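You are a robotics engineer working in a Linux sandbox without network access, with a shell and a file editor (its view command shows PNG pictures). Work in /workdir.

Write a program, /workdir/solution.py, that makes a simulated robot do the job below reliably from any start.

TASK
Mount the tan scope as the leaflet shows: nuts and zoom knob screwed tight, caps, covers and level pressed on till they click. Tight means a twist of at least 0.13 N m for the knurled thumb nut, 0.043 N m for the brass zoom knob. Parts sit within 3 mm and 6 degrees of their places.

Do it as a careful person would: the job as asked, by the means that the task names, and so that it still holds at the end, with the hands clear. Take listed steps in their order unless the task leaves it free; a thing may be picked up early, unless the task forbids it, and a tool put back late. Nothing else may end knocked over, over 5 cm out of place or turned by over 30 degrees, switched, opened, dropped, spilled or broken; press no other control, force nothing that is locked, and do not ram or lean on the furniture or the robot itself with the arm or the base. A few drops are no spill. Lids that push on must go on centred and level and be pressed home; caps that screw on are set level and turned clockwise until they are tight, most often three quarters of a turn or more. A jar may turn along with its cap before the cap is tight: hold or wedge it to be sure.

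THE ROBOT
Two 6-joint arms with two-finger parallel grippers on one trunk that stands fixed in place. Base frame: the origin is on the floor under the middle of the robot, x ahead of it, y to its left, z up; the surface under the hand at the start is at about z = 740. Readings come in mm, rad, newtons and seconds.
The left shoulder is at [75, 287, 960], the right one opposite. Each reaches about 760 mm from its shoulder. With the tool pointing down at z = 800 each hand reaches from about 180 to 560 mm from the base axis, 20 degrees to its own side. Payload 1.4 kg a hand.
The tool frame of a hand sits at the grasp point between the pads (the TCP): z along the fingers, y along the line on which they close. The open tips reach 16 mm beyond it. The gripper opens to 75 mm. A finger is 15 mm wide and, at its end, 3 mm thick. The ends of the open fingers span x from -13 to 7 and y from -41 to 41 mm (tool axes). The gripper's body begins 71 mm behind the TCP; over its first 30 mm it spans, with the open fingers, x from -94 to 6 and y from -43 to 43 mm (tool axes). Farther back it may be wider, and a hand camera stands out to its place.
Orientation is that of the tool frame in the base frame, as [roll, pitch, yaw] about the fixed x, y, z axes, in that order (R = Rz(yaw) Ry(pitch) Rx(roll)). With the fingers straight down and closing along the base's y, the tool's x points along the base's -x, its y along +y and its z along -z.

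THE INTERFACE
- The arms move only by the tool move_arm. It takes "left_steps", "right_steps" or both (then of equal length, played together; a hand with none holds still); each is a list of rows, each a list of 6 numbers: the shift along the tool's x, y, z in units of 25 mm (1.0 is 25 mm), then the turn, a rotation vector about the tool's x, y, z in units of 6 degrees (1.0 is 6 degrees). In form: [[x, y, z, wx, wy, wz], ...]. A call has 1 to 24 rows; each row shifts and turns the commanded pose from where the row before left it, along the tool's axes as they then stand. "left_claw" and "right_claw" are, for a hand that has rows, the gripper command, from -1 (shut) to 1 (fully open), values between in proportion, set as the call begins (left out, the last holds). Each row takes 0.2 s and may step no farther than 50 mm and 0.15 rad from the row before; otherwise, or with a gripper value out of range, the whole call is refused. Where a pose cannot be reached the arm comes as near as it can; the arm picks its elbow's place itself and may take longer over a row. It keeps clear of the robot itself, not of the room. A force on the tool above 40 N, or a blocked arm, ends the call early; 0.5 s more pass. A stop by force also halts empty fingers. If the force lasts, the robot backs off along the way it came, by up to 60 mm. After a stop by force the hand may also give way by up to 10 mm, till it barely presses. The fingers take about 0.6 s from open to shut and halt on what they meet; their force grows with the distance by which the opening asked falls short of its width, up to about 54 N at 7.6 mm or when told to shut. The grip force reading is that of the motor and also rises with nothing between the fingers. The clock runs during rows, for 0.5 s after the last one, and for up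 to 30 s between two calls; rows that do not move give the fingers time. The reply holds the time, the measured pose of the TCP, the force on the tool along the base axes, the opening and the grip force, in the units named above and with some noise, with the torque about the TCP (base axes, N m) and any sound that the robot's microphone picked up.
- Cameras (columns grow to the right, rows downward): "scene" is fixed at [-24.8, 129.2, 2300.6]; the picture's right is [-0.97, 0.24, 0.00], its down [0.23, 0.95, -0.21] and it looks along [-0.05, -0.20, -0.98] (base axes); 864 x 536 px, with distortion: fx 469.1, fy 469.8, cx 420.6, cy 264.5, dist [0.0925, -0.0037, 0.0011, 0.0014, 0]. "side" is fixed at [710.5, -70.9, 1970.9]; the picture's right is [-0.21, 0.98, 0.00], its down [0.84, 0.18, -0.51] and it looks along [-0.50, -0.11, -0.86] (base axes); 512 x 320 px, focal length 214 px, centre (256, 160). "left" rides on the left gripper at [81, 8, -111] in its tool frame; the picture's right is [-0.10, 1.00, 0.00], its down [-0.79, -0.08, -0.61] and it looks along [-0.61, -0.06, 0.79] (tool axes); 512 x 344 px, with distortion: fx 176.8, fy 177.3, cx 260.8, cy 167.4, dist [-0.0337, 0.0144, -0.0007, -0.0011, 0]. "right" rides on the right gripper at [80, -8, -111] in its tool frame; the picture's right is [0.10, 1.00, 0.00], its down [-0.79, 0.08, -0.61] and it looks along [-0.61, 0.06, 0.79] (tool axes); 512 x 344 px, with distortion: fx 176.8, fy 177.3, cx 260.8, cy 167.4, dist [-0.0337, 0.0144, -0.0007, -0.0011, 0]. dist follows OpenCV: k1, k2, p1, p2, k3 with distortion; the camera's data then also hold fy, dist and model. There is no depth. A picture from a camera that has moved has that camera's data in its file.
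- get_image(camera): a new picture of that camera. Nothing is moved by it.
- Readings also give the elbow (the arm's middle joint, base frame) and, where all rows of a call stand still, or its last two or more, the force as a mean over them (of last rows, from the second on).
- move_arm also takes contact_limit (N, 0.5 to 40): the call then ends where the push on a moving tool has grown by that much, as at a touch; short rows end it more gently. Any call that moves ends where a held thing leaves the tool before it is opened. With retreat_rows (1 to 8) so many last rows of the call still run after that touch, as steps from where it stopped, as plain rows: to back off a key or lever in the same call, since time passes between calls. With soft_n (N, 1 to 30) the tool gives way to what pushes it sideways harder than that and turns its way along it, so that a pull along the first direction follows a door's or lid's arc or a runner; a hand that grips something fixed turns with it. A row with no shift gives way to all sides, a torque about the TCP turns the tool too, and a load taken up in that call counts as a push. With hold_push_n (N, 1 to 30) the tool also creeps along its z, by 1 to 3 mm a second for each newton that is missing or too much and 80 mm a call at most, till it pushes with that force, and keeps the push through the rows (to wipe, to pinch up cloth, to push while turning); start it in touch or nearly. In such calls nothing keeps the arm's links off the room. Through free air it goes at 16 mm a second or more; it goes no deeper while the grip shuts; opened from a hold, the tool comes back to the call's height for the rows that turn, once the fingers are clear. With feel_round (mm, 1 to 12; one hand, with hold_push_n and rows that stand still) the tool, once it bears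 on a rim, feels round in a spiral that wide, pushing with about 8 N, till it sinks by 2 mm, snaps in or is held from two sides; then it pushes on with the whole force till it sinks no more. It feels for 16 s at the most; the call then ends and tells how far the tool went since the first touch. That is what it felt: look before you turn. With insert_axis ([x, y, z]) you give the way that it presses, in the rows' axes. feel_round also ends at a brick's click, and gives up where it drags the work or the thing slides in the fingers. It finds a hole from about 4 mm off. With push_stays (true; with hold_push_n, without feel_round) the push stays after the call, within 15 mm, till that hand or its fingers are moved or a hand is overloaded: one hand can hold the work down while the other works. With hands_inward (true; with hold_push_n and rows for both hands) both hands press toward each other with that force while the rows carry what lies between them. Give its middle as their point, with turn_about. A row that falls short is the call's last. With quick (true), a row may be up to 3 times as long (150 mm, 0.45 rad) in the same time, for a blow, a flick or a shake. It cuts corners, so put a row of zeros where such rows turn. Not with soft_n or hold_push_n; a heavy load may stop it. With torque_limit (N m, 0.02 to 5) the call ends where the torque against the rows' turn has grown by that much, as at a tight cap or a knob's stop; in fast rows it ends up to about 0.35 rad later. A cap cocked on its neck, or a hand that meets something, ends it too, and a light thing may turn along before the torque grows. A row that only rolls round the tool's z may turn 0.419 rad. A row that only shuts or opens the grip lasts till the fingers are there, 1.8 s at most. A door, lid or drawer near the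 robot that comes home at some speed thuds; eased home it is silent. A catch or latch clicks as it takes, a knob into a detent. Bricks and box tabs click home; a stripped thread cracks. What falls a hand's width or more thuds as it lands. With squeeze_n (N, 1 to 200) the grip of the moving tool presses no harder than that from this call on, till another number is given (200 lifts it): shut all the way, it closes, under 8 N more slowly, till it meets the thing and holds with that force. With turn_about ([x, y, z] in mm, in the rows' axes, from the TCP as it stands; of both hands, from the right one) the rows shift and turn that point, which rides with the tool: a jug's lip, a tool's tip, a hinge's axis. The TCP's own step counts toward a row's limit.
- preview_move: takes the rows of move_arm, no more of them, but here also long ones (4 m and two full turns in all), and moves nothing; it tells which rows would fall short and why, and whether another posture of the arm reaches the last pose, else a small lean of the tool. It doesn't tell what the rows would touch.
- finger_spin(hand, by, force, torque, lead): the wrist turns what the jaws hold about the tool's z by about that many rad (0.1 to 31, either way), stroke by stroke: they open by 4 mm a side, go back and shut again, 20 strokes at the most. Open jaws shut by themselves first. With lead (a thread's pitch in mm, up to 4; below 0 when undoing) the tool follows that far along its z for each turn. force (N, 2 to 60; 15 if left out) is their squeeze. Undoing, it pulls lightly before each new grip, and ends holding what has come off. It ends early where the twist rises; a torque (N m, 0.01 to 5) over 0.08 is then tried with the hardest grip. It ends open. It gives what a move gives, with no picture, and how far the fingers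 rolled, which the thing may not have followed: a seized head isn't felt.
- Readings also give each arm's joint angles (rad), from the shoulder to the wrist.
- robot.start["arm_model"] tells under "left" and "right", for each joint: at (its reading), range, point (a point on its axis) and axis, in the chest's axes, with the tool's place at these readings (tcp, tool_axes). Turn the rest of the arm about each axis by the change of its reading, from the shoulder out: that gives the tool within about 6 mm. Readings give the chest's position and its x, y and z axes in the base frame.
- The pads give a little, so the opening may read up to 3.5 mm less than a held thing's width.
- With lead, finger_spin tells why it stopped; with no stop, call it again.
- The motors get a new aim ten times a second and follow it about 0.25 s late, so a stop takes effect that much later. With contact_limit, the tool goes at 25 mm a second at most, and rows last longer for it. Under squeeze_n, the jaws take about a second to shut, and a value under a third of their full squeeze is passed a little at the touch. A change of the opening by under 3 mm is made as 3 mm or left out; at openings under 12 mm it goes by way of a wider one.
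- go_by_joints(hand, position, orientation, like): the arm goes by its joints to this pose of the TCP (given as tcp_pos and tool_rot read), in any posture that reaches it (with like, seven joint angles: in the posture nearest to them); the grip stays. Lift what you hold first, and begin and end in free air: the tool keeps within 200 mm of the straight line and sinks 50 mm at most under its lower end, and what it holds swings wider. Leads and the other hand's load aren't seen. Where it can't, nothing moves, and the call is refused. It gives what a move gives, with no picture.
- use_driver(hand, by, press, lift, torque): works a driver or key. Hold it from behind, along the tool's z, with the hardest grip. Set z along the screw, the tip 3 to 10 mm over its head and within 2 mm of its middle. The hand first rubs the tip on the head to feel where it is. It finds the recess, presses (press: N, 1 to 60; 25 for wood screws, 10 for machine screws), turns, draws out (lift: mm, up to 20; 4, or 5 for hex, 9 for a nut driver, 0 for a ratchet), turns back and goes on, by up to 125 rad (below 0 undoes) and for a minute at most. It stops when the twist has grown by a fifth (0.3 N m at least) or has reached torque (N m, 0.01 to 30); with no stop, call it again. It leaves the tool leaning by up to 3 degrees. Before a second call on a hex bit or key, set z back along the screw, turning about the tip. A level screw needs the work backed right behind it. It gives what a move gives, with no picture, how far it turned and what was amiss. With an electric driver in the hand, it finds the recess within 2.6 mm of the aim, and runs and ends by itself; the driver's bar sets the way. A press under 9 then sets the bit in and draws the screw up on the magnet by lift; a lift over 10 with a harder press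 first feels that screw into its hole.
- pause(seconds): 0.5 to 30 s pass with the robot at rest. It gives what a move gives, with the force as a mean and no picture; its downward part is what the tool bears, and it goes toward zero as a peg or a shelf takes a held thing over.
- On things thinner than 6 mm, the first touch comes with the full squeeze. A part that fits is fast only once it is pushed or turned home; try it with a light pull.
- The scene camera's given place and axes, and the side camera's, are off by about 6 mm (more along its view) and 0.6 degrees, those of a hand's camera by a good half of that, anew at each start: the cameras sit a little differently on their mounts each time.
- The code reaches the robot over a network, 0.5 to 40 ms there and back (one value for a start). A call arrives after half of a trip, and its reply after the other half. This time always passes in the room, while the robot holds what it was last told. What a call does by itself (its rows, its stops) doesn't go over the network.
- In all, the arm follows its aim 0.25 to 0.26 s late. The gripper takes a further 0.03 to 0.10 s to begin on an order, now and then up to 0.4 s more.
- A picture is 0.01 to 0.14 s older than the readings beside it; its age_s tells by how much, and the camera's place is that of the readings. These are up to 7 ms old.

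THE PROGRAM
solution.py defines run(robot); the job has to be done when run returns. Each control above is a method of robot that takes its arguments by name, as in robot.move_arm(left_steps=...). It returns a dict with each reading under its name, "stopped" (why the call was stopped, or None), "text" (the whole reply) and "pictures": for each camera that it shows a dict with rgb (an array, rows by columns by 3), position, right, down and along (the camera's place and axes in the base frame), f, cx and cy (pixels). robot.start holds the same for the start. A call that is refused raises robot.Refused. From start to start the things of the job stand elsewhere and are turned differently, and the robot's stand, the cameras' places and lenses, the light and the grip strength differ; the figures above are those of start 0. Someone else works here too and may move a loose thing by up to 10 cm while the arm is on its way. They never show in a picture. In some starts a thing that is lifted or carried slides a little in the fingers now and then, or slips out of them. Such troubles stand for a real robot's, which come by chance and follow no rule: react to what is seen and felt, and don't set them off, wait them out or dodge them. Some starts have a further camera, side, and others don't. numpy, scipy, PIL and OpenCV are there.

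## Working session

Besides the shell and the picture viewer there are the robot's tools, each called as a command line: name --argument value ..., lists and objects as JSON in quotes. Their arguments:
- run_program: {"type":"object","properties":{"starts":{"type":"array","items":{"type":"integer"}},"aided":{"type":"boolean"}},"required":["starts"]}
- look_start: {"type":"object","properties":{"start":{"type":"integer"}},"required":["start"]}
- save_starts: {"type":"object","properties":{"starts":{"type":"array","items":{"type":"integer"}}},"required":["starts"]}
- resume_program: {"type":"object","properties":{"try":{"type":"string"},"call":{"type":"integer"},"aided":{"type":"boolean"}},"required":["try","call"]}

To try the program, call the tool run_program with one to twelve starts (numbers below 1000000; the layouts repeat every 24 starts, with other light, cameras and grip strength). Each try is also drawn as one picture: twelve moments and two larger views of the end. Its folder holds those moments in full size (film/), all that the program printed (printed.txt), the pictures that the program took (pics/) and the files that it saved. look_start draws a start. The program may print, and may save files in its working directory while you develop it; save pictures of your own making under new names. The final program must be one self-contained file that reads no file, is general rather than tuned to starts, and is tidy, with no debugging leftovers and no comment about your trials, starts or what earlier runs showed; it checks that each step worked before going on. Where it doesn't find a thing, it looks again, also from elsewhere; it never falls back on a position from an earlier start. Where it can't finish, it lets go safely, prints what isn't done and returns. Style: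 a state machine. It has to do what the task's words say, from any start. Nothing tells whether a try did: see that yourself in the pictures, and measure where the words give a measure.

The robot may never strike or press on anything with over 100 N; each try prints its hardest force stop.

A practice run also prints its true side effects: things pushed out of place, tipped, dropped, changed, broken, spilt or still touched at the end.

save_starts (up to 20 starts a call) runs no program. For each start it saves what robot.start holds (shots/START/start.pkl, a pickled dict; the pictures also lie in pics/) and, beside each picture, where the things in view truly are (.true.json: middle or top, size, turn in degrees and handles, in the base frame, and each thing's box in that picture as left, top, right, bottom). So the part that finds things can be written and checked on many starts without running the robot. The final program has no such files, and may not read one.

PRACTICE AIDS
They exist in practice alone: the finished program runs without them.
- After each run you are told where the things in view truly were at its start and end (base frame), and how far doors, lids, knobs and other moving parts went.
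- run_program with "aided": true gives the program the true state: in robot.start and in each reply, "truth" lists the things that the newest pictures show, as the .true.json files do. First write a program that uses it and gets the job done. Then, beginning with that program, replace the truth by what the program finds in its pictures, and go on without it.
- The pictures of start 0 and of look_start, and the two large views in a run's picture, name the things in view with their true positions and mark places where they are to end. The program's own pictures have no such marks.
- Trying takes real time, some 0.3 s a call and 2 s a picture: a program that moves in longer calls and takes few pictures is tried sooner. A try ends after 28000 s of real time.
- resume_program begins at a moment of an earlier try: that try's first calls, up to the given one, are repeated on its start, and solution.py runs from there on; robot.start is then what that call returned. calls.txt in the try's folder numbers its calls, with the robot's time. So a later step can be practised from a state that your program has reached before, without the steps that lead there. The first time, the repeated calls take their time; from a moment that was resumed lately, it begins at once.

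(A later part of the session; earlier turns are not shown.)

```bash
cd /workdir; cat src/f_belief.py src/g_arm.py
```

```text
# ---------------------------------------------------------------------------
# What is known of the scene: a tree of frames with one Kalman filter over their errors
# ---------------------------------------------------------------------------

def spreads(shift, degrees):
    """Standard deviations of a twist."""
    return np.r_[np.broadcast_to(shift, 3), np.broadcast_to(degrees, 3) * DEG]


def carried_to(point):
    """Takes a twist about the base's origin to the same motion about the point."""
    matrix = np.eye(6)
    matrix[:3, 3:] = np.cross(np.eye(3), point).T
    return matrix


def both(rotation):
    return np.kron(np.eye(2), rotation[:3, :3])


class Belief:
    """The covariance of all frames' errors; corrections go straight into the frames."""

    def __init__(self):
        self.cover = np.zeros((0, 0))
        self.frames = []

    def enrol(self, frame, spread):
        slot = slice(len(self.cover), len(self.cover) + len(spread))
        self.cover = np.pad(self.cover, (0, len(spread)))
        self.cover[slot, slot] = np.diag(spread ** 2)
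        self.frames.append(frame)
        return slot

    def rewrite(self, slot, rows):
        """The errors in the slot become these combinations of all present errors."""
        self.cover[slot] = rows @ self.cover
        self.cover[:, slot] = self.cover @ rows.T

    def learn(self, rows, information, pull):
        """Takes in a measurement of 'rows' times the errors, given in information form."""
        cross = self.cover @ rows.T
        gain = cross @ np.linalg.inv(np.eye(len(rows)) + information @ rows @ cross)
        self.cover = self.cover - gain @ information @ cross.T
        self.cover = (self.cover + self.cover.T) / 2
        correction = gain @ pull
        for frame in self.frames:
            frame.correct(correction[frame.slot])


class Frame:
    """A pose in its parent's frame; its error is a twist along the parent's axes."""

    def __init__(self, belief, parent, local, spread):
        self.belief, self.parent, self.local = belief, parent, local
        self.slot = belief.enrol(self, spread)

    @property
    def pose(self):
        return self.parent.pose @ self.local if self.parent else self.local

    def correct(self, twist):
        self.local = nudged(self.local, twist)

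    def own_motion(self):
        return carried_to(-self.pose[:3, 3]) @ both(self.parent.pose if self.parent else np.eye(4))

    def motion(self):
        """This frame's twist about the base's origin for each error."""
        rows = self.parent.motion() if self.parent else np.zeros((6, len(self.belief.cover)))
        rows[:, self.slot] += self.own_motion()
        return rows

    def motion_against(self, other):
        """This frame's twist about its own origin, along the other's axes, for each error."""
        return both(other.pose).T @ carried_to(self.pose[:3, 3]) @ (self.motion() - other.motion())

    def doubt_against(self, other):
        rows = self.motion_against(other)
        return rows @ self.belief.cover @ rows.T

    def loosen(self, spread):
        self.belief.cover[self.slot, self.slot] += np.diag(spread ** 2)

    def forget(self, keep, spread):
        """Scales the error down, by one factor or one for each part, and adds fresh doubt."""
        rows = np.zeros((6, len(self.belief.cover)))
        rows[:, self.slot] = np.eye(6) * keep
        self.belief.rewrite(self.slot, rows)
        self.loosen(spread)

    def set(self, parent, local, spread):
        self.parent, self.local = parent, local
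        self.forget(0.0, spread)

    def hand_to(self, parent):
        """From now on the frame moves with another parent."""
        rows = self.motion_against(parent)
        self.local = inverse(parent.pose) @ self.pose
        self.parent = parent
        self.belief.rewrite(self.slot, rows)


class Body(Frame):
    """A frame with a shape. It takes part in the scene once it has been found."""

    def __init__(self, belief, kind, parent=None, spread=None):
        super().__init__(belief, parent, pose(), spreads(0, 0) if spread is None else spread)
        self.kind = kind
        self.found = spread is not None

    @property
    def mesh(self):
        return SHAPES[self.kind]


class Linkage:
    """Where an arm's links truly are: each joint has an offset, some backlash and some sag."""

    SPREAD = DEG * np.r_[[1.8] * 6, 0.12, 0, 0, 0, 0.1, 0.1, 0, 0.06, 0.08, 0.2, 0.2, 0]
    EXPECTED = DEG * np.r_[[0.0] * 6, 0.2, 0, 0, 0, 0.05, 0.05, 0, 0.08, 0.08, 0.1, 0.1, 0]

    def __init__(self, belief, side):
        self.belief, self.side = belief, side
        self.slot = belief.enrol(self, self.SPREAD)
        self.values = self.EXPECTED.copy()
        self.lag, self.load = np.zeros(6), 0.0
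        self.joints = self.reading = self.pose = None

    def lag_at(self, joints):
        """On which side of its backlash each joint will be after a steady move to these angles."""
        return np.clip(self.lag + (joints - self.joints) / np.maximum(self.values[6:12], 0.08 * DEG), -1, 1)

    def causes(self, joints, lag):
        torques = gravity_torques(*chain(self.side, joints), self.load)
        return np.c_[np.eye(6), -np.diag(lag), np.diag(torques)]

    def follow(self, joints, reading):
        if self.joints is not None:
            self.lag = self.lag_at(joints)
        self.joints, self.reading = joints, reading
        self.effects = self.causes(joints, self.lag)
        self.residue = inverse(forward(self.side, joints)) @ reading
        self.correct(0.0)

    def correct(self, change):
        self.values = self.values + change
        self.true_joints = self.joints + self.effects @ self.values
        tool, self.points, self.axes = chain(self.side, self.true_joints)
        self.pose = tool @ self.residue

    def motion(self):
        rows = np.zeros((6, len(self.belief.cover)))
        rows[:, self.slot] = np.r_[np.cross(self.points, self.axes).T, self.axes.T] @ self.effects
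        return rows

    def joints_for(self, links):
        """The joint readings at which the last link truly has this pose; may be a stack."""
        true = solve(self.side, links @ inverse(self.residue))
        if true.ndim > 1:
            return true - self.values[:6]
        lag = np.clip(self.lag + (true - self.true_joints) / (0.06 * DEG), -1, 1)
        return true - self.causes(true, lag) @ self.values


# ---------------------------------------------------------------------------
# One arm: its readings, its moves and its fingers
# ---------------------------------------------------------------------------

WIDEST = 75.0
SCOPE_WEIGHT = 0.55
PLAY = spreads(1.2, 0.25)
STILL = [0.0] * 6


class Trouble(Exception):
    """A step went wrong in a way that looking again may mend."""


def reading_of(reply, side):
    return pose(reply[side + "_tcp_pos"], Rotation.from_euler("xyz", reply[side + "_tool_rot"]).as_matrix())


class Hand(Frame):
    """The tool frame: the last link and a little play that changes as the arm moves."""

    kind, found, opening = "hand", True, WIDEST

    @property
    def mesh(self):
        return hand_shape(round(self.opening, 1))


class Arm:
    def __init__(self, robot, belief, side):
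        self.robot, self.side = robot, side
        self.sign = 1 if side == "left" else -1
        self.links = Linkage(belief, side)
        self.hand = Hand(belief, self.links, pose(), PLAY)
        self.command = reading_of(robot.start, side)
        self.mount = inverse(self.command) @ Picture(robot.start["pictures"][side]).given
        self.camera = Frame(belief, self.hand, self.mount, spreads((3, 2.5, 4), 0.3))
        self.held = self.held_width = self.gain = None
        self.trim, self.heard = np.zeros(6), []
        self.links.follow(joints_from_reading(side, robot.start[side + "_joint angles"]), self.command)
        self.take(robot.start)

    @property
    def tool(self):
        return self.hand.pose

    def follow(self, joints, reading):
        keep = math.exp(-travel_of(twist_between(self.links.reading, reading)) / 300)
        lag = self.links.lag
        self.links.follow(joints, reading)
        self.hand.correct(-(1 - keep) * twist_between(pose(), self.hand.local))
        self.hand.forget(keep, PLAY * math.sqrt(1.005 - keep ** 2 + 0.02 * abs(lag - self.links.lag)[0]))

    def take(self, reply):
        """Takes in the readings after a call."""
        self.follow(joints_from_reading(self.side, reply[self.side + "_joint angles"]), reading_of(reply, self.side))
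        self.hand.opening = reply[self.side + "_gripper_width"]
        self.stopped, self.text = reply.get("stopped"), reply.get("text", "")
        self.heard += [line for line in self.text.splitlines() if line.startswith("heard")]

    def picture(self):
        """A new picture. Its camera's place tells whether the arm has crept since the last readings."""
        picture = Picture(self.robot.get_image(camera=self.side)["pictures"][self.side])
        reading, links = picture.given @ inverse(self.mount), self.links
        if travel_of(twist_between(links.reading, reading)) > 0.6:
            self.follow(solve(self.side, reading @ inverse(links.residue)), reading)
        return picture

    def joints_for(self, tools):
        return self.links.joints_for(tools @ inverse(self.hand.local))

    def tool_at(self, joints):
        true = joints + self.links.effects @ self.links.values
        return forward(self.side, true) @ self.links.residue @ self.hand.local

    def reading_at(self, joints):
        return forward(self.side, joints) @ self.links.residue

    def command_for(self, tool, force=(0, 0, 0)):
        """The command under which the soft joints hold the tool at a pose while it pushes with a force."""
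        joints = self.joints_for(tool)
        _, points, axes = chain(self.side, joints)
        bend = np.cross(axes, tool[:3, 3] - points) @ force / STIFFNESS
        return nudged(self.reading_at(joints + bend), self.trim)

    def send(self, rows, opening=None, **options):
        options[self.side + "_steps"] = rows
        if opening is not None:
            options[self.side + "_claw"] = float(np.clip(2 * opening / WIDEST - 1, -1, 1))
        self.take(self.robot.move_arm(**options))

    def drive(self, commands, rest=0, step=45.0, **options):
        """Takes the commanded pose through these poses, a row or more each; False if the move was stopped."""
        rows = []
        for command in commands:
            start, twist = self.command, twist_between(self.command, command)
            count = math.ceil(max(norm(twist[:3]) / step, norm(twist[3:]) / (0.4 if "quick" in options else 0.14), 0.1))
            for share in np.arange(1, count + 1) / count:
                move = inverse(self.command) @ nudged(start, share * twist)
                rows.append(np.r_[move[:3, 3] / 25, rotvec(move) / (6 * DEG)].tolist())
                self.command = nudged(start, share * twist)
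        rows += [STILL] * rest
        for part in np.array_split(rows, math.ceil(len(rows) / 24)):
            self.send(part.tolist(), **options)
            if self.stopped or "short" in self.text:
                self.command = self.links.reading
                return False
        return True

    def glide(self, tool, step=10.0, gain=1.0, **options):
        """Moves the tool straight to a pose, 'step' millimetres a row at most."""
        twist = gain * twist_between(self.links.reading, self.reading_at(self.joints_for(tool)))
        count = max(math.ceil(norm(twist[:3]) / step), math.ceil(norm(twist[3:]) / (step / 100)), 1)
        return self.drive([nudged(self.command, twist * k / count) for k in range(1, count + 1)], **options)

    def miss(self, tool):
        twist = twist_between(self.tool, tool)
        return math.hypot(norm(twist[:3]), 25 * norm(twist[3:]))

    def settle(self, tool, within=1.0, tries=4):
        """The joints stick and slip, so the last millimetre takes several cautious steps."""
        for _ in range(tries):
            miss = self.miss(tool)
            if miss < within or norm(self.command[:3, 3] - self.links.reading[:3, 3]) > 14:
                break
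            self.glide(tool, 6.0, max(0.55, 1 - 1 / miss))
        if self.miss(tool) < 4:
            self.trim = twist_between(self.links.reading, self.command)
        return self.miss(tool)

    def sweep(self, path, **options):
        """Follows a finely sampled joint path, easing in and out."""
        commands = [self.command] + [self.reading_at(joints) for joints in path[1:]]
        steps = [twist_between(a, b) for a, b in zip(commands, commands[1:])]
        length = np.r_[0, np.cumsum([max(norm(step[:3]) / 42, norm(step[3:]) / 0.13) for step in steps])]
        count = math.ceil(length[-1] + 2)
        speeds = np.minimum(np.minimum(np.arange(1, count + 1) / 2, np.arange(count, 0, -1) / 3), 1)
        rows = []
        for mark in np.cumsum(speeds) / speeds.sum() * length[-1]:
            k = min(np.searchsorted(length, mark), len(steps)) - 1
            rows.append(nudged(commands[k], steps[k] * (mark - length[k]) / max(length[k + 1] - length[k], 1e-9)))
        arrived = self.drive(rows, rest=1, **options)
        # After a stop the command is known only roughly, and every rest in free air tells a little about it.
        self.command = nudged(self.command, 0.25 * twist_between(self.command, self.links.reading))
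        return arrived

    def fingers(self, opening, **options):
        self.send([STILL], opening=opening, **options)
        return self.hand.opening

    def pick_up(self, part, grip):
        """The shut pads centre the part and square it; along them it stays where it was seen."""
        part.hand_to(self.hand)
        ideal = inverse(grip.local)
        seen, point = part.mesh.nearest_spin(part.local, ideal), apply(ideal, grip.point)
        slip = (apply(seen, grip.point) - point) * (1, 0, 1)
        part.local = pose(point + slip, turn(Y * twist_between(ideal, seen)[4])) @ pose(-point) @ ideal
        part.forget(np.array([1, 0, 1, 0, 1, 0]), spreads((0.6, 0.2, 0.6), (0.4, 2, 0.4)))
        self.held, self.held_width = part, self.hand.opening
        self.links.load = SCOPE_WEIGHT if part.kind == "scope" else 0.0

    def grips(self):
        return self.hand.opening > max(self.held_width - 6, 2)
```

```bash
cd /workdir; cat src/h_world.py src/i_search.py
```

```text
# ---------------------------------------------------------------------------
# The scene: looking at it and keeping clear of it
# ---------------------------------------------------------------------------

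TABLE_TOP = 740.0
LYING = spreads((2, 2, 0.6), (1.5, 1.5, 8))
PROPPED = spreads((3, 3, 4), (10, 10, 8))
PART_KINDS = ["scope", "red strap", "plain strap", "nut", "nut", "nut", "nut", "knob",
              "large cap", "small cap", "big cover", "small cover", "level"]


def fingertips_only(edges):
    return (edges.local[:, 2] > -38) & (edges.local[:, 0] > -30) & (edges.outward != 0)


class World:
    def __init__(self, robot):
        self.belief = belief = Belief()
        self.arms = [Arm(robot, belief, side) for side in ("left", "right")]
        self.board = Body(belief, "board", spread=spreads(0, 0))
        self.table = Body(belief, "table", self.board, spreads(0, 0))
        self.stands = Body(belief, "stands", self.board, spreads((0.5, 0.5, 0.2), 0.03))
        self.jig = Body(belief, "jig", self.board, spreads((1, 1, 0.2), (0.1, 0.1, 0.3)))
        self.fixtures = [self.board, self.table, self.stands, self.jig]
        self.parts = [Body(belief, kind) for kind in PART_KINDS]

    def part(self, kind):
        return next(part for part in self.parts if part.kind == kind)

    def other(self, arm):
        return self.arms[arm is self.arms[0]]

    def bodies(self):
        return [body for body in self.fixtures + self.parts + [arm.hand for arm in self.arms] if body.found]

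    def resting(self):
        """The parts that have been found and aren't in a hand."""
        return [part for part in self.parts if part.found and not isinstance(part.parent, Hand)]

    def on_board(self, body):
        return inverse(self.board.pose) @ body.pose

    def scene(self, arm):
        """Each body's mesh and its pose before an arm's camera."""
        eye = inverse(arm.camera.pose)
        return [(body.mesh, eye @ body.pose) for body in self.bodies()]

    def locate_board(self, pictures):
        """Lays one picture of each hand flat on the table and slides the board's outline over their green."""
        cell, top = 6.0, TABLE_TOP + BOARD_THICKNESS
        places = np.moveaxis(np.mgrid[40:820:cell, -800:800:cell, top:top + 1], 0, -1)[:, :, 0]
        green = np.zeros(places.shape[:2], np.float32)
        for arm, picture in zip(self.arms, pictures):
            flat = flatten(apply(inverse(arm.camera.pose), places))
            pixels = picture.pixels(flat)
            tones = tone(picture.sample(picture.opponent, pixels))
            seen = picture.inside(pixels) & (np.abs(flat) < 1.8).all(-1) & (tones[..., 0] > math.log(80))
            green += np.clip((0.04 - tones[..., 1]) / 0.06, -1, 1) * seen
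        half = np.rint(BOARD_HALF / cell).astype(int) + 8
        offsets = np.moveaxis(np.mgrid[-half[0]:half[0] + 1, -half[1]:half[1] + 1], 0, -1) * cell
        best = 0.0
        for yaw in range(-9, 10, 3):
            beyond = (np.abs(offsets @ rot(Z, yaw)[:2, :2]) - BOARD_HALF).max(-1)
            scores = cv2.matchTemplate(green, np.float32((beyond < 0) - 0.7 * (np.abs(beyond - 20) < 20)), cv2.TM_CCORR)
            if scores.max() > best:
                best = scores.max()
                middle = places[tuple(np.unravel_index(scores.argmax(), scores.shape) + half)]
                self.board.set(None, pose(middle, rot(Z, yaw)), spreads((22, 22, 2), (0.1, 0.1, 2.5)))
        return best * cell ** 2 > BOARD_HALF.prod()

    def picture(self, arm, picture):
        """A new picture with the colour cast taken out, by the board's green."""
        picture = picture or arm.picture()
        pixels = np.mgrid[4:picture.width:9, 4:picture.height:9].reshape(2, -1).T
        material = cast(self.scene(arm), picture.flat(pixels))[2]
        colours = picture.rgb[pixels[:, 1], pixels[:, 0]][material == MATERIAL["green"]]
        colours = colours[(colours[:, 1] > 0.97 * colours.max(1)) & (colours[:, 1] > 45)]
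        if len(colours) > 60:
            arm.gain = np.array(LOOKS["green"][0]) / np.median(colours, 0)
        picture.balance(np.ones(3) if arm.gain is None else arm.gain)
        return picture

    def fit(self, arm, picture, group, jolt=None):
        """Fits bodies to a picture as one; a jolt is further doubt of the first, along its parent's axes."""
        bodies, body = self.bodies(), group[0]
        doubt = body.doubt_against(arm.camera) + self.bias(arm, body)
        if jolt is not None:
            axes = both(arm.camera.pose).T @ both(body.parent.pose if body.parent else np.eye(4))
            doubt = doubt + axes @ np.diag(jolt ** 2) @ axes.T
        return Fit(picture, self.scene(arm), [bodies.index(member) for member in group], doubt,
                   fingertips_only if body.kind == "hand" else None)

    def bias(self, arm, body):
        """The covariance of what a fit gets wrong however long the outline is."""
        place = apply(inverse(arm.camera.pose), body.pose[:3, 3])
        sight, distance = unit(place), norm(place)
        size = 2 * body.mesh.radius * 177 / distance
        result = np.diag(spreads(0.05 + distance / 1000, 0.1 + 8 / body.mesh.radius) ** 2)
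        result[:3, :3] += np.outer(sight, sight) * (distance * (0.002 + 0.35 / size)) ** 2
        return result

    def learn(self, arm, body, fit, extra=None):
        bias = self.bias(arm, body) + (0 if extra is None else np.diag(extra ** 2))
        soften = np.linalg.inv(np.eye(6) + fit.information @ bias)
        self.belief.learn(body.motion_against(arm.camera), soften @ fit.information, soften @ fit.pull)

    def jolt_of(self, body):
        """How far a body may have been moved unnoticed."""
        if body is self.board:
            return spreads((4, 4, 0.1), (0.02, 0.02, 0.6))
        if body is self.jig:
            return spreads((4, 4, 0.1), (0.05, 0.05, 3))
        if isinstance(body.parent, Hand):
            return spreads((2.5, 0.3, 2.5), (1, 8, 1))
        return spreads((2.5, 2.5, 1.5), (3, 3, 5))

    def look(self, arm, watch=(), picture=None):
        """Takes a picture and corrects the belief by it. Watched bodies may have been jolted."""
        picture = self.picture(arm, picture)
        if np.trace(self.board.doubt_against(arm.camera)[3:, 3:]) > (1.2 * DEG) ** 2:
            standing = [part for part in self.resting() if part.parent is self.board]
            fit = self.fit(arm, picture, [self.board, self.stands, self.jig] + standing)
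            if fit.share > 0.2:
                self.learn(arm, self.board, fit, spreads(1.0, 0.3))
        fits = {}
        for body in [self.jig, self.board, self.stands] + self.resting() + [arm.held or arm.hand]:
            fit = self.fit(arm, picture, [body])
            if fit.share < 0.62 and fit.amount > 15 and body in (self.jig, self.board, arm.held, *watch):
                wide = self.fit(arm, picture, [body], self.jolt_of(body))
                if wide.amount > 15 and wide.share > max(1.2 * fit.share + 0.05, 0.35):
                    body.loosen(self.jolt_of(body))
                    fit = wide
            if fit.share > 0.25 and fit.amount > 10:
                self.learn(arm, body, fit)
            fits[body] = fit
        return View(self, arm, picture, fits)

    def floor_at(self, point):
        """The height of what a thing would lie on at this point of the board's frame."""
        if (np.abs(apply(inverse(self.jig.local), point)[:2]) < (45, 100)).all():
            return PLATE_TOP
        return 0.0 if (np.abs(point[:2]) < BOARD_HALF).all() else -BOARD_THICKNESS

    def lie_of(self, mesh, local):
        """How freely a loose part may lie: over an edge it can be propped up at any slant."""
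        floors = {self.floor_at(point) for point in apply(local, box_corners(*zip(mesh.hull.low, mesh.hull.high)))}
        return LYING if len(floors) == 1 else PROPPED


class View:
    """A picture with each body's fit, and the places that the board and the hands had before its camera."""

    def __init__(self, world, arm, picture, fits):
        self.picture, self.fits = picture, fits
        self.eye = inverse(arm.camera.pose) @ world.board.pose
        self.moving = [(body.mesh, inverse(arm.camera.pose) @ body.pose)
                       for other in world.arms for body in (other.hand, other.held) if body]
        self.sightings = {}


class Clearance:
    """Measures how far the hand stays from what stands on the table now, and from some (mesh, pose) pairs."""

    def __init__(self, world, without=(), besides=()):
        things = [(body.mesh, body.pose) for body in [world.stands, world.jig] + world.resting() if body not in without]
        self.things = np.vstack([apply(frame, mesh.cloud) for mesh, frame in things + list(besides)])
        self.points = np.vstack([self.things, apply(world.board.pose, BOARD_RIM)]).T.copy()
        self.to_board = inverse(world.board.pose)

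    def over_floor(self, corners, tools):
        """How far each corner is from the board and the table, at one tool pose or a stack of them."""
        frames = self.to_board @ tools
        x, y, z = np.moveaxis(frames[..., :3, :3] @ corners.T + frames[..., :3, 3:], -2, 0)
        beside = np.maximum(np.abs(x) - BOARD_HALF[0], np.abs(y) - BOARD_HALF[1])
        return np.minimum(z + BOARD_THICKNESS, np.maximum(z, beside))

    def gaps(self, hulls, tool, limits):
        """Each hull's distance from the table and the things on it, up to its limit."""
        corners = [hull.corners for hull in hulls]
        every, starts = np.vstack(corners), np.cumsum([0] + [len(part) for part in corners[:-1]])
        floors = np.minimum.reduceat(self.over_floor(every, tool), starts)
        extent, undo = apply(tool, every), inverse(tool)
        near = undo[:3, :3] @ within(self.points, extent.min(0) - 25, extent.max(0) + 25) + undo[:3, 3:]
        return np.minimum(floors, [hull.distance(near, limit) for hull, limit in zip(hulls, limits)])

    def of(self, hulls, tool):
        return self.gaps(hulls, tool, [25.0] * len(hulls)).min()

    def of_hand(self, hulls, tool):
        """The fingertips' clearance; the rest of the hand needs more, so its clearance counts less."""
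        return (self.gaps(hulls, tool, 8 * HULL_MARGINS) / HULL_MARGINS).min()

    def overhang(self, tool):
        """How far the hand reaches out over the board's far side and ends, where other things may stand."""
        corners = apply(self.to_board @ tool, np.vstack([hull.corners for hull in hand_hulls(40, 40)]))
        far = corners[:, 0] - 0.3 * corners[:, 2] - BOARD_HALF[0]
        ends = np.abs(corners[:, 1]) - 0.5 * corners[:, 2] - BOARD_HALF[1]
        return max(far.max(), ends.max(), 0.0)


# ---------------------------------------------------------------------------
# Finding parts: whatever the known scene doesn't explain is matched against their shapes
# ---------------------------------------------------------------------------

# How the board's stands hold some of the parts. These are only the first guesses to be tested.
ON_STANDS = {
    "scope": pose((110, 215, 34.4)),
    "knob": pose((-20, -370, 24)),
    "small cap": pose((-70, 281, 14), rot(Y, -90)),
    "big cover": pose((-74, -164, 29), rot(X, 90)),
    "small cover": pose((-59, 364, 23.6), rot(X, -90)),
}
STANDING = spreads((2, 2, 0.5), (1, 1, 2))


class Sighting:
    """A part of some kind at a pose on the board, and how well that explains a picture."""

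    def __init__(self, kind, local, spread, score=0.0, area=0.0, share=0.0):
        self.kind, self.local, self.spread, self.area, self.share = kind, local, spread, area, share
        self.quality = score / max(area, 1)
        self.merit = score * (0.5 + share) * usualness(SHAPES[kind], local)
        self.convincing = area > 45 and self.quality + share > 0.72 and min(self.quality, share) > 0.2

    @property
    def middle(self):
        return apply(self.local, SHAPES[self.kind].centre)


class Search:
    """One view, set against the scene without some of its parts."""

    def __init__(self, world, view, without=()):
        self.world, self.picture, self.eye = world, view.picture, view.eye
        picture = view.picture
        self.tones = tone(picture.opponent)
        self.flat = picture.flat(np.moveaxis(np.mgrid[:picture.height, :picture.width][::-1], 0, -1))
        self.scene = [(body.mesh, self.eye @ world.on_board(body))
                      for body in world.fixtures + world.resting() if body not in without] + view.moving
        coarse = self.flat[::2, ::2]
        self.depth, owner, material = (
            np.kron(value.reshape(coarse.shape[:2]), np.ones((2, 2), int))[:picture.height, :picture.width]
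            for value in cast(self.scene, coarse.reshape(-1, 2))[:3])
        self.background = np.full(material.shape, -np.inf)
        for index in np.unique(material):
            near = grown(material == index, 2)
            self.background[near] = np.maximum(self.background[near], likelihood(self.tones[near], index))
        self.on_table = (owner >= 0) & (owner < len(world.fixtures))
        self.places = apply(inverse(self.eye), rays_of(self.flat) * np.minimum(self.depth, 1e4)[..., None])
        self.odds = functools.cache(self.odds_of)

    def odds_of(self, material):
        """For each pixel, from -1 to 1: whether it looks more like this material than like the scene."""
        rival = np.maximum(self.background, likelihood(tone(PALETTE)[material], material) - 4.5)
        return np.float32(np.clip((likelihood(self.tones, material) - rival) / 2.5, -1, 1))

    def any_odds(self, mesh):
        return np.max([self.odds(material) for material in mesh.colours], 0)

    def window(self, mesh, local):
        """The rows and columns that the mesh covers, with a margin."""
        pixels = self.picture.pixels(flatten(apply(self.eye @ local, mesh.vertices)))
        low = np.clip(pixels.min(0) - 5, 0, 1e4).astype(int)
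        high = np.clip(pixels.max(0) + 6, 0, 1e4).astype(int)
        stride = 1 + int(mesh.radius * self.picture.focal[0] / norm(apply(self.eye @ local, mesh.centre)) / 36)
        return slice(low[1], high[1], stride), slice(low[0], high[0], stride)

    def stamp(self, mesh, local, window):
        """The mesh's depth and material at each pixel of a window."""
        flat = self.flat[window]
        depth, _, material, _ = cast([(mesh, self.eye @ local)], flat.reshape(-1, 2))
        return depth.reshape(flat.shape[:2]), material.reshape(flat.shape[:2])

    def judge(self, kind, local, spread):
        """Fits the part's outline near a pose, then counts the pixels for and against it."""
        mesh = SHAPES[kind]
        doubt = both(self.eye) @ np.diag(spread ** 2) @ both(self.eye).T
        fit = Fit(self.picture, self.scene + [(mesh, self.eye @ local)], [len(self.scene)], doubt)
        local = inverse(self.eye) @ fit.motion() @ self.eye @ local
        window = self.window(mesh, local)
        if not self.flat[window].size or (self.eye @ local)[2, 3] < 40:
            return Sighting(kind, local, spread)
        depth, material = self.stamp(mesh, local, window)
        seen = depth < self.depth[window] + 2
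        score = sum(self.odds(index)[window][seen & (material == index)].sum() for index in np.unique(material))
        ring = grown(seen, 3) & ~grown(seen, 1)
        score -= 0.7 * np.maximum(self.any_odds(mesh)[window][ring], 0).sum()
        cell = window[0].step ** 2
        return Sighting(kind, local, spread, score * cell, seen.sum() * cell, fit.share)

    def blobs(self, mesh, region):
        """Masks of unexplained patches that have the mesh's colours and about its size."""
        odd = (cv2.blur(self.any_odds(mesh), (3, 3)) > 0) & self.on_table
        count, labels = cv2.connectedComponents(cv2.morphologyEx(np.uint8(odd), cv2.MORPH_OPEN, np.ones((3, 3))))
        areas = np.bincount(labels[labels > 0], (self.depth[labels > 0] / self.picture.focal[0]) ** 2, count)
        sizes = np.sort(np.ptp(mesh.vertices, axis=0))
        fitting = (areas > 0.25 * sizes[0] * sizes[1]) & (areas < 6 * sizes[1] * sizes[2])
        masks = [labels == label for label in np.flatnonzero(fitting)]
        return [mask for mask in masks if region(np.median(self.places[mask], 0))]

    def point_at(self, pixel, height):
        """Where a pixel's ray passes a height above the board."""
        camera, ray = inverse(self.eye)[:3, 3], rays_of(self.picture.flat(pixel)) @ self.eye[:3, :3]
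        return camera + ray * (height - camera[2]) / ray[2]

    def slide(self, mesh, local, reach):
        """Slides the mesh's image about by some pixels. Gives the best score, its shift and the image's area."""
        window = self.window(mesh, local)
        material, stride = self.stamp(mesh, local, window)[1], window[0].step
        if not material.any():
            return 0, np.zeros(2), 1
        slack = stride * math.ceil(reach / stride)
        rows, columns = (np.clip(part.start - slack + stride * np.arange(size + 2 * slack // stride), 0, limit - 1)
                         for part, size, limit in zip(window, material.shape, self.depth.shape))
        scores = sum(cv2.matchTemplate(self.odds(index)[np.ix_(rows, columns)], np.float32(material == index), cv2.TM_CCORR)
                     for index in np.unique(material[material > 0]))
        shift = np.array(np.unravel_index(scores.argmax(), scores.shape)[::-1]) * stride - slack
        return scores.max() * stride ** 2, shift, np.count_nonzero(material) * stride ** 2

    def guesses(self, mesh, blob):
        """The best few ways to lay the mesh over a blob."""
        pixels = np.argwhere(blob)[:, ::-1]
        floor = self.world.floor_at(np.median(self.places[blob], 0))
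        results = []
        for rest in mesh.rests:
            middle = apply(rest, mesh.centre)
            place = self.point_at(pixels.mean(0), floor + middle[2])
            step = 360 / np.clip(round(mesh.radius), 16, 72)
            for yaw in np.arange(0, 360 / len(mesh.spins) if abs(rest[2, 2]) > 0.99 else 360, step):
                local = pose(place, rot(Z, yaw)) @ pose(-middle) @ rest
                score, shift, area = self.slide(mesh, local, 2 + np.ptp(pixels, axis=0).max() / 3)
                if score > 0.15 * area:
                    results.append((score * usualness(mesh, local), local, place, shift))
        best = []
        results.sort(key=lambda result: -result[0])
        for score, local, place, shift in results:
            if score > 0.75 * results[0][0] and all(mesh.turn_between(local, other) > 40 for other in best):
                best.append(shifted(local, self.point_at(pixels.mean(0) + shift, place[2]) - place))
        return best[:3]

    def sightings(self, kind, region):
        """The convincing sightings of one kind of part within a region of the board's frame."""
        mesh = SHAPES[kind]
        found = [self.judge(kind, local, self.world.lie_of(mesh, local))
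                 for blob in self.blobs(mesh, region) for local in self.guesses(mesh, blob)]
        return [sighting for sighting in found if sighting.convincing]


def usualness(mesh, local):
    """Most parts stand upright and nuts lie flat; another attitude has to fit clearly better."""
    usual = 90 if mesh is SHAPES["nut"] else 0
    return 1.0 if abs(angle_between(local[:3, 2], Z) - usual) < 9 else 0.8


def work_area(place):
    return (np.abs(place[:2] - (20, 0)) < BOARD_HALF + (68, 50)).all()


def adopt(world, sightings):
    """Gives missing parts the places of the best sightings, as far as those are free."""
    for sighting in sorted(sightings, key=lambda sighting: -sighting.merit):
        part = next((part for part in world.parts if part.kind == sighting.kind and not part.found), None)
        if part and not any(overlap(part.mesh, sighting.local, other.mesh, world.on_board(other))
                            for other in world.resting()):
            part.set(world.board, sighting.local, sighting.spread)
            part.found = True


def overlap(mesh, frame, other, other_frame):
    """Whether two shapes would take up much the same room."""
    if norm(apply(frame, mesh.centre) - apply(other_frame, other.centre)) > mesh.radius + other.radius:
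        return False
    if mesh.radius > other.radius:
        return overlap(other, other_frame, mesh, frame)
    points = apply(inverse(other_frame) @ frame, mesh.cloud)
    return (other.hull.gaps(points.T) < 1).mean() > 0.2


def discover(world, views, parts):
    """Looks for these parts afresh in some views: first on their stands, then anywhere in the work area."""
    def missing():
        return sorted({part.kind for part in parts if not part.found})

    for part in parts:
        part.found = part.found and part.kind in ON_STANDS
    for view in views:
        kinds = [kind for kind in missing() if kind in ON_STANDS]
        search = kinds and not view.sightings and Search(world, view)
        sightings = [search.judge(kind, ON_STANDS[kind], STANDING) for kind in kinds if search]
        adopt(world, [sighting for sighting in sightings if sighting.convincing])
    for view in views:
        kinds = [kind for kind in missing() if kind not in view.sightings]
        search = kinds and Search(world, view)
        view.sightings.update({kind: search.sightings(kind, work_area) for kind in kinds})
    adopt(world, [sighting for view in views for kind in missing() for sighting in view.sightings[kind]])
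    return not missing()


def confirm(world, view, part):
    """Whether a close view shows the part as it is believed to lie. If not, the part takes
    the place that fits better, or counts as lost."""
    search, local = Search(world, view, [part]), world.on_board(part)
    here = search.judge(part.kind, local, spreads(0.7, 1.5))
    reach = 0.6 * part.mesh.radius + 8 if here.convincing else 150
    rivals = search.sightings(part.kind, lambda place: norm((place - here.middle)[:2]) < reach + 25)
    rivals = [rival for rival in rivals if norm(rival.middle - here.middle) < reach]
    if here.convincing and all(rival.merit < 1.12 * here.merit for rival in rivals):
        return True
    part.found = False
    adopt(world, rivals)
    return False


def grown(mask, pixels):
    return cv2.dilate(np.uint8(mask), np.ones((2 * pixels + 1,) * 2)) > 0
```

```bash
cd /workdir; cat src/j_plan.py src/k_kit.py
```

```text
# ---------------------------------------------------------------------------
# Planning: routes through free air, and grips that suit both ends of a move
# ---------------------------------------------------------------------------

BACK_OFF = 30.0


def joint_path(corners):
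    """A finely sampled path along joint-space corners, with the corners rounded."""
    path = [corners[0]]
    for start, end in zip(corners, corners[1:]):
        count = math.ceil(np.abs(end - start) @ (500, 450, 350, 250, 150, 100) / 25)
        path += [start + (end - start) * k / count for k in range(1, count + 1)]
    path = np.array(path)
    for _ in range(3):
        path[1:-1] = (path[:-2] + 2 * path[1:-1] + path[2:]) / 4
    return path


def route(world, arm, goal, opening):
    """The lowest joint path to a tool pose that keeps the hand and its load clear."""
    hulls = list(hand_hulls(*sorted((round(opening), round(arm.hand.opening)))))
    if arm.held:
        hulls.append(Hull(apply(arm.held.local, arm.held.mesh.vertices)))
    corners = np.vstack([hull.corners for hull in hulls])
    clearance = Clearance(world)
    ends = [(arm.links.joints, arm.tool), (arm.joints_for(goal), goal)]
    gaps = [clearance.of(hulls, tool) for _, tool in ends]

    def rise(joints, tool, height):
        lift = height - apply(clearance.to_board @ tool, corners)[:, 2].min()
        lifts = np.linspace(0, max(lift, 0), math.ceil(max(lift, 0) / 20) + 1)[1:]
        return [joints] + [np.clip(arm.joints_for(shifted(tool, Z * step)), LOWEST + 0.04, HIGHEST - 0.04)
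                           for step in lifts]

    def lack(joints):
        tool = arm.tool_at(joints)
        need = min([22] + [gap - 3 + 0.1 * norm(tool[:3, 3] - end[:3, 3]) for gap, (_, end) in zip(gaps, ends)])
        return need - clearance.of(hulls, tool)

    lacks = []
    for height in (-50, 60, 100, 130, 160, 200, 250):
        path = joint_path(rise(*ends[0], height) + rise(*ends[1], height)[::-1])
        lacks.append((max([0] + [lack(joints) for joints in path[1:-1]]), height, path))
        if lacks[-1][0] <= 0:
            break
    worst, _, path = min(lacks, key=lambda option: option[:2])
    if worst > 6:
        raise Trouble("no free way for the %s hand" % arm.side)
    return path


def reach_cost(arm, tools):
    """Grows towards the joints' limits; infinite out of reach and on the other arm's side."""
    room = room_in_joints(arm.joints_for(tools))
    wrists = tools[:, :3, 3] - tools[:, :3, :3] @ WRIST_TO_TCP
    own_side = np.minimum(tools[:, 1, 3] * arm.sign, wrists[:, 1] * arm.sign) > -230
    return np.where((room > 0.03) & own_side, 0.12 / np.maximum(room, 0.03), np.inf)


def vantage(world, target, distance):
    """An arm and a tool pose from which its camera sees a point from above, past the fingers."""
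    yaws, leans = np.mgrid[-60:61:15, -15:41:5].reshape(2, -1)
    options = []
    for arm in world.arms:
        aim = pose(-arm.mount[:3, 3] - distance * (rot(Y, -17) @ Z))
        tools = np.array([pose(target, hand_axes(yaw, lean)) @ aim for yaw, lean in zip(yaws, leans)])
        costs = reach_cost(arm, tools) + np.abs(yaws) / 40 + np.abs(leans + 5) / 15 - arm.sign * target[1] / 200
        options += [(cost, arm, tool) for cost, tool in zip(costs, tools) if np.isfinite(cost)]
    clearance = Clearance(world)
    for _, arm, tool in sorted(options, key=lambda option: option[0])[:20]:
        if clearance.of(hand_hulls(75, 75), tool) > 20:
            return arm, tool
    return None, None


class Grip:
    """A tool pose in a part's frame, with the part's width between the pads about a point of it."""

    def __init__(self, local, point, width, cost=0.0, play=13.0):
        self.local, self.point, self.width, self.cost = local, np.array(point, float), width, cost
        self.opening = min(width + play, WIDEST)
        self.hulls = hand_hulls(width, self.opening)
        self.corners = np.vstack([hull.corners for hull in self.hulls])

    def fits(self, mesh):
        """Whether only the pads touch the part."""
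        points = apply(inverse(self.local), mesh.cloud).T
        return all(hull.distance(points, 8) > margin ** 2 - 1.9 for hull, margin in zip(self.hulls, HULL_MARGINS))


def grip_at(point, closing, approach, width, depth, **details):
    """The point lies between the pads, 'depth' beyond the TCP."""
    axes = np.array([np.cross(closing, approach), closing, approach]).T
    return Grip(pose(np.asarray(point) - axes @ (-1, 0, depth), axes), point, width, **details)


class Stance:
    """One way for a hand to be at a part: the part's frame, the tool's pose, and what it costs."""

    def __init__(self, frame, tool, cost):
        self.frame, self.tool, self.cost = frame, tool, cost


class Site:
    """A place where a part is taken or left: its equally good frames there, and the way up from them."""

    def __init__(self, clearance, frames, way_up=BACK_OFF * Z):
        self.clearance, self.frames, self.way_up = clearance, frames, way_up
        self.leasts, self.stances = {}, {}

    def tools(self, grip):
        """The part's frames, the tool's poses and their costs. The fingers should close level."""
        tools = self.frames @ grip.local
        return self.frames, tools, 8 * np.abs(tools[:, 2, 1])

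    def passages(self, tools):
        """The other poses that the tool has to take here."""
        raised = tools.copy()
        raised[..., :3, 3] += self.way_up
        return [tools @ pose((0, 0, -BACK_OFF)), raised]

    def options(self, arm, grip):
        """As 'tools', with the cost of reaching them added."""
        frames, tools, costs = self.tools(grip)
        reach = reach_cost(arm, np.concatenate([tools] + self.passages(tools)))
        above = self.clearance.over_floor(grip.corners, tools).min(1) > 1
        return frames, tools, np.where(above, costs + reach.reshape(-1, len(tools)).max(0), np.inf)

    def least(self, arm, grip):
        """A lower bound of the stance's cost."""
        if (arm, grip) not in self.leasts:
            self.leasts[arm, grip] = self.options(arm, grip)[2].min()
        return self.leasts[arm, grip]

    def stance(self, arm, grip):
        """The cheapest stance that is clear of everything, or None."""
        if (arm, grip) not in self.stances:
            self.stances[arm, grip] = self.best_stance(arm, grip)
        return self.stances[arm, grip]

    def best_stance(self, arm, grip):
        frames, tools, costs = self.options(arm, grip)
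        best, bound = None, 20.0
        for index in np.argsort(costs):
            if costs[index] >= bound - 0.2:
                break
            gap = self.clearance.of_hand(grip.hulls, tools[index])
            for tool in self.passages(tools[index]):
                gap = min(gap, self.clearance.of_hand(grip.hulls, tool)) if gap > 1 else gap
            if gap > 1:
                cost = costs[index] + max(10 / gap - 1.5, 0) + self.clearance.overhang(tools[index]) / 25
                if cost < bound:
                    best, bound = Stance(frames[index], tools[index], cost), cost
        return best


class Source(Site):
    """Where a part lies. A light one may be taken askew, and rights itself between the pads."""

    def __init__(self, clearance, part):
        super().__init__(clearance, part.pose @ part.mesh.spins)
        self.slants = [0] if part.mesh.round or part.kind == "scope" else [0, 7, -7, 14, -14, 21, -21, 28, -28]

    def tools(self, grip):
        frames, tools, costs = super().tools(grip)
        if len(self.slants) == 1:
            return frames, tools, costs
        slanted = []
        for slant, (frame, tool) in itertools.product(self.slants, zip(frames, tools)):
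            point = apply(frame, grip.point)
            slanted.append(pose(point, rot(unit(np.cross(tool[:3, 1], Z)), slant)) @ pose(-point) @ tool)
        count = len(self.slants)
        return (np.tile(frames, (count, 1, 1)), np.array(slanted),
                np.tile(costs, count) + np.repeat(np.abs(self.slants) / 6, len(frames)))


class Seat(Site):
    """Where a step's part is to go."""

    def __init__(self, clearance, step, seat):
        super().__init__(clearance, seat @ SHAPES[step.kind].spins, (step.entry + 15) * seat[:3, 2])
        self.step, self.seat = step, seat

    def tools(self, grip):
        drops = np.repeat(self.step.drops, len(self.frames))
        frames = np.tile(self.frames, (len(self.step.drops), 1, 1))
        frames[:, :3, 3] += np.outer(drops, self.seat[:3, 2])
        lever = math.hypot(*grip.local[:2, 2]) if self.step.snaps else 0
        return frames, frames @ grip.local, (drops - drops[0]) / 5 + lever

    def passages(self, tools):
        twist = self.seat @ pose(rotation=rot(Z, -self.step.twist)) @ inverse(self.seat)
        return super().passages(tools) + ([twist @ tools] if self.step.twist else [])


def free_sites(world, part, clearance):
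    """Ways to lay a part down again on some roomy spots of the board."""
    spots = np.mgrid[-120:91:15, -330:331:15, 0:1].reshape(3, -1).T
    places = apply(world.board.pose, spots)
    room = KDTree(clearance.things[:, :2]).query(places[:, :2])[0] - part.mesh.radius
    scores = np.minimum(room, 45) - np.abs(places[:, 0] - 360) / 12 - np.abs(np.abs(places[:, 1]) - 170) / 15
    chosen = []
    for index in np.argsort(-scores):
        if len(chosen) < 3 and room[index] > 15 and all(norm(spots[index] - spot) > 130 for spot in chosen):
            chosen.append(spots[index])
    sites = []
    for spot, rest in itertools.product(chosen, part.mesh.rests):
        upright = rest[2, 2] > 0.999 and part.kind not in ("nut", "knob")
        if upright or abs(rest[2, 2]) < 0.04 and (part.mesh.round or abs(rest[2, 1]) > 0.999):
            middle = apply(rest, part.mesh.centre) * (1, 1, 0)
            for yaw in range(0, 360 // len(part.mesh.spins) if upright else 360, 30):
                frame = world.board.pose @ pose(spot, rot(Z, yaw)) @ pose(-middle) @ rest
                sites.append(Site(clearance, frame @ part.mesh.spins))
    return sites


class Move:
    """An arm takes a part with one grip at one site and leaves it at another."""

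    def __init__(self, arm, grip, start, end):
        self.arm, self.grip, self.site = arm, grip, end
        self.take, self.leave = start.stance(arm, grip), start.stance(arm, grip) and end.stance(arm, grip)
        self.cost = grip.cost + self.take.cost + self.leave.cost if self.leave else math.inf


def plan_move(ways, start, end, bound=30.0):
    """The cheapest move by any of these (arm, grip) pairs, or None."""
    best = None
    leasts = [grip.cost + start.least(arm, grip) + end.least(arm, grip) for arm, grip in ways]
    for index in np.argsort(leasts):
        if leasts[index] >= bound - 0.2:
            break
        move = Move(*ways[index], start, end)
        if move.cost < bound:
            best, bound = move, move.cost
    return best


def least_cost(ways, site, bound):
    """What the cheapest stance at a site costs, up to the bound."""
    for arm, grip in sorted(ways, key=lambda way: way[1].cost + site.least(*way)):
        if grip.cost + site.least(arm, grip) < bound and site.stance(arm, grip):
            bound = min(bound, grip.cost + site.stance(arm, grip).cost)
    return bound


def plan_detour(ways, start, stops, end, bound):
    """The first of the two moves by way of the best of the stops, at the cost of both, or None."""
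    def handy(site):
        usable = [way for way in ways if site.least(*way) < bound and site.stance(*way)]
        return sorted(usable, key=lambda way: way[1].cost + site.stance(*way).cost)[:30]

    def least(usable, site, stop):
        return min([math.inf] + [grip.cost + site.stance(arm, grip).cost + stop.least(arm, grip) for arm, grip in usable])

    takes, gives, best = handy(start), handy(end), None
    leasts = [least(takes, start, stop) + least(gives, end, stop) for stop in stops]
    for index in np.argsort(leasts)[:20]:
        first = leasts[index] < bound - 0.5 and plan_move(takes, start, stops[index], bound)
        second = first and plan_move(gives, stops[index], end, bound - first.cost)
        if second:
            first.cost += second.cost
            best, bound = first, first.cost
    return best


# ---------------------------------------------------------------------------
# The leaflet's steps, and the grips that suit each part
# ---------------------------------------------------------------------------

PITCH = 0.8


class Thread:
    """loose: how far above its seat the part stands before it is turned; top and width: of its head;
    snug and firm: the twists in N m that end the running down and the tightening."""

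    def __init__(self, loose, top, width, snug, firm):
        self.loose, self.top, self.width, self.snug, self.firm = loose, top, width, snug, firm


class Step:
    """A part's seat in its host's frame. Above the seat, the part meets the host's rim at 'entry'
    and is surely in below 'inside'. It is let go at one of the 'drops'. A thread too short to
    be felt is tried by a 'twist' and a pull."""

    def __init__(self, name, kind, host, seat, entry, inside, drops=(0.0,), snaps=False, thread=None, twist=0):
        self.name, self.kind, self.host, self.seat = name, kind, host, seat
        self.entry, self.inside, self.snaps, self.thread, self.twist = entry, inside, snaps, thread, twist
        self.drops = (thread.loose,) if thread else drops
        self.falls = len(drops) > 1


NUT_THREAD = Thread(loose=4.7, top=14.5, width=20.4, snug=0.1, firm=0.27)
KNOB_THREAD = Thread(loose=4.0, top=17.0, width=14.0, snug=0.04, firm=0.085)
STEPS = [
    Step("scope", "scope", "jig", pose((0, 0, AXIS_HEIGHT)), 20, 3),
    Step("red strap", "red strap", "jig", pose((0, -STUD_Y, SADDLE_TOP)), 15.7, 12.5, drops=(4, 7, 10)),
    Step("plain strap", "plain strap", "jig", pose((0, STUD_Y, SADDLE_TOP)), 15.7, 12.5, drops=(4, 7, 10)),
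    *(Step("%s %s nut" % (side, end), "nut", "jig", pose((x, y, SADDLE_TOP + EAR + 14.2)), 9.2, 7, thread=NUT_THREAD)
      for side, x in (("far", STUD_X), ("near", -STUD_X)) for end, y in (("right", -STUD_Y), ("left", STUD_Y))),
    Step("zoom knob", "knob", "scope", pose((0, BOSS_Y, 40)), 6.3, 9, thread=KNOB_THREAD, twist=50),
    Step("large cap", "large cap", "scope", pose((0, 0, 28.7)), 13.8, 9.5, snaps=True),
    Step("small cap", "small cap", "scope", pose((-28.7, 0, 0), rot(Y, -90)), 12, 8, snaps=True),
    Step("big cover", "big cover", "scope", pose((0, -159, 0), rot(X, 90)), 13, 9, snaps=True),
    Step("small cover", "small cover", "scope", pose((0, 159, 0), rot(X, -90)), 13, 9, snaps=True),
    Step("level", "level", "red strap", pose((0, 0, SEAT_TOP - 8)), 8, 5, snaps=True),
]


def leaned(point, closing, width, leans, depths=(9, 11.5), cost=0.0, lean_cost=0.02, start=-Z, **details):
    """Grips from above the part, leaned about the closing line, with the camera on either side."""
    return [grip_at(point, sign * closing, rot(closing, lean) @ start, width, depth,
                    cost=cost + lean_cost * abs(lean) + 0.3 * (depth - depths[0]), **details)
            for lean in leans for sign in (1, -1) for depth in depths]


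def round_grips(height, width, length, depths=(9, 11)):
    """Grips across a round part at some height of it, also for tight places, and grips from end to end."""
    rim = (-max(width / 2 - 7, 0), 0, 0)
    return (leaned((0, 0, height), Y, width, range(0, 181, 10), depths, lean_cost=0)
            + leaned((0, 0, height), Y, width, range(0, 181, 15), depths[-1:], cost=3, lean_cost=0, play=6)
            + leaned(rim, Z, length, [0], (9, 11.5), cost=2, start=X))


@functools.cache
def grips_of(kind):
    slight, steep, sideways = range(0, 51, 10), range(0, 136, 15), range(-45, 46, 15)
    ends = leaned((0, 0, 4.5), X, 71.6, steep, (9, 12), cost=6, lean_cost=0)
    ears = [grip for x in (-28, 28) for grip in leaned((x, -1, EAR / 2), Z, EAR, sideways, (9,), cost=1, start=Y)]
    grips = {
        "scope": lambda: leaned((-6, 0, 0), X, 48.4, range(-50, 51, 10), (9,)) + [
            grip for angle in (0, 45, 90, 135)
            for grip in leaned((0, 0, 27), rot(Z, angle) @ X, 22, range(-30, 31, 10), (9,), cost=7)],
        "red strap": lambda: (leaned((0, 0, 22), Y, 19.6, slight) + ends + ears
                              + leaned((0, 0, 24.5), X, 21.6, steep, (10, 12), cost=1, lean_cost=0)),
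        "plain strap": lambda: leaned((0, 0, 17.5), Y, 19.6, slight, (8,)) + ends + ears,
        "level": lambda: (leaned((0, 0, 15), Y, 15.2, slight, (10, 12))
                          + leaned((0, 0, 14), X, 29.2, steep, (10, 12), cost=0.5, lean_cost=0)
                          + leaned((0, -1, 14), Z, 12, sideways, (9, 11.5), cost=2, start=Y)),
        "nut": lambda: round_grips(8.7, 20.4, 29),
        "knob": lambda: round_grips(10, 14, 34, (9, 12)),
        "large cap": lambda: round_grips(2.5, 33.8, 20),
        "small cap": lambda: round_grips(2.5, 28, 19.4),
        "big cover": lambda: round_grips(1, 58, 17.4, (8,)),
        "small cover": lambda: round_grips(1, 47.2, 17.4, (8,)),
    }[kind]()
    return [grip for grip in grips if grip.fits(SHAPES[kind])]
```

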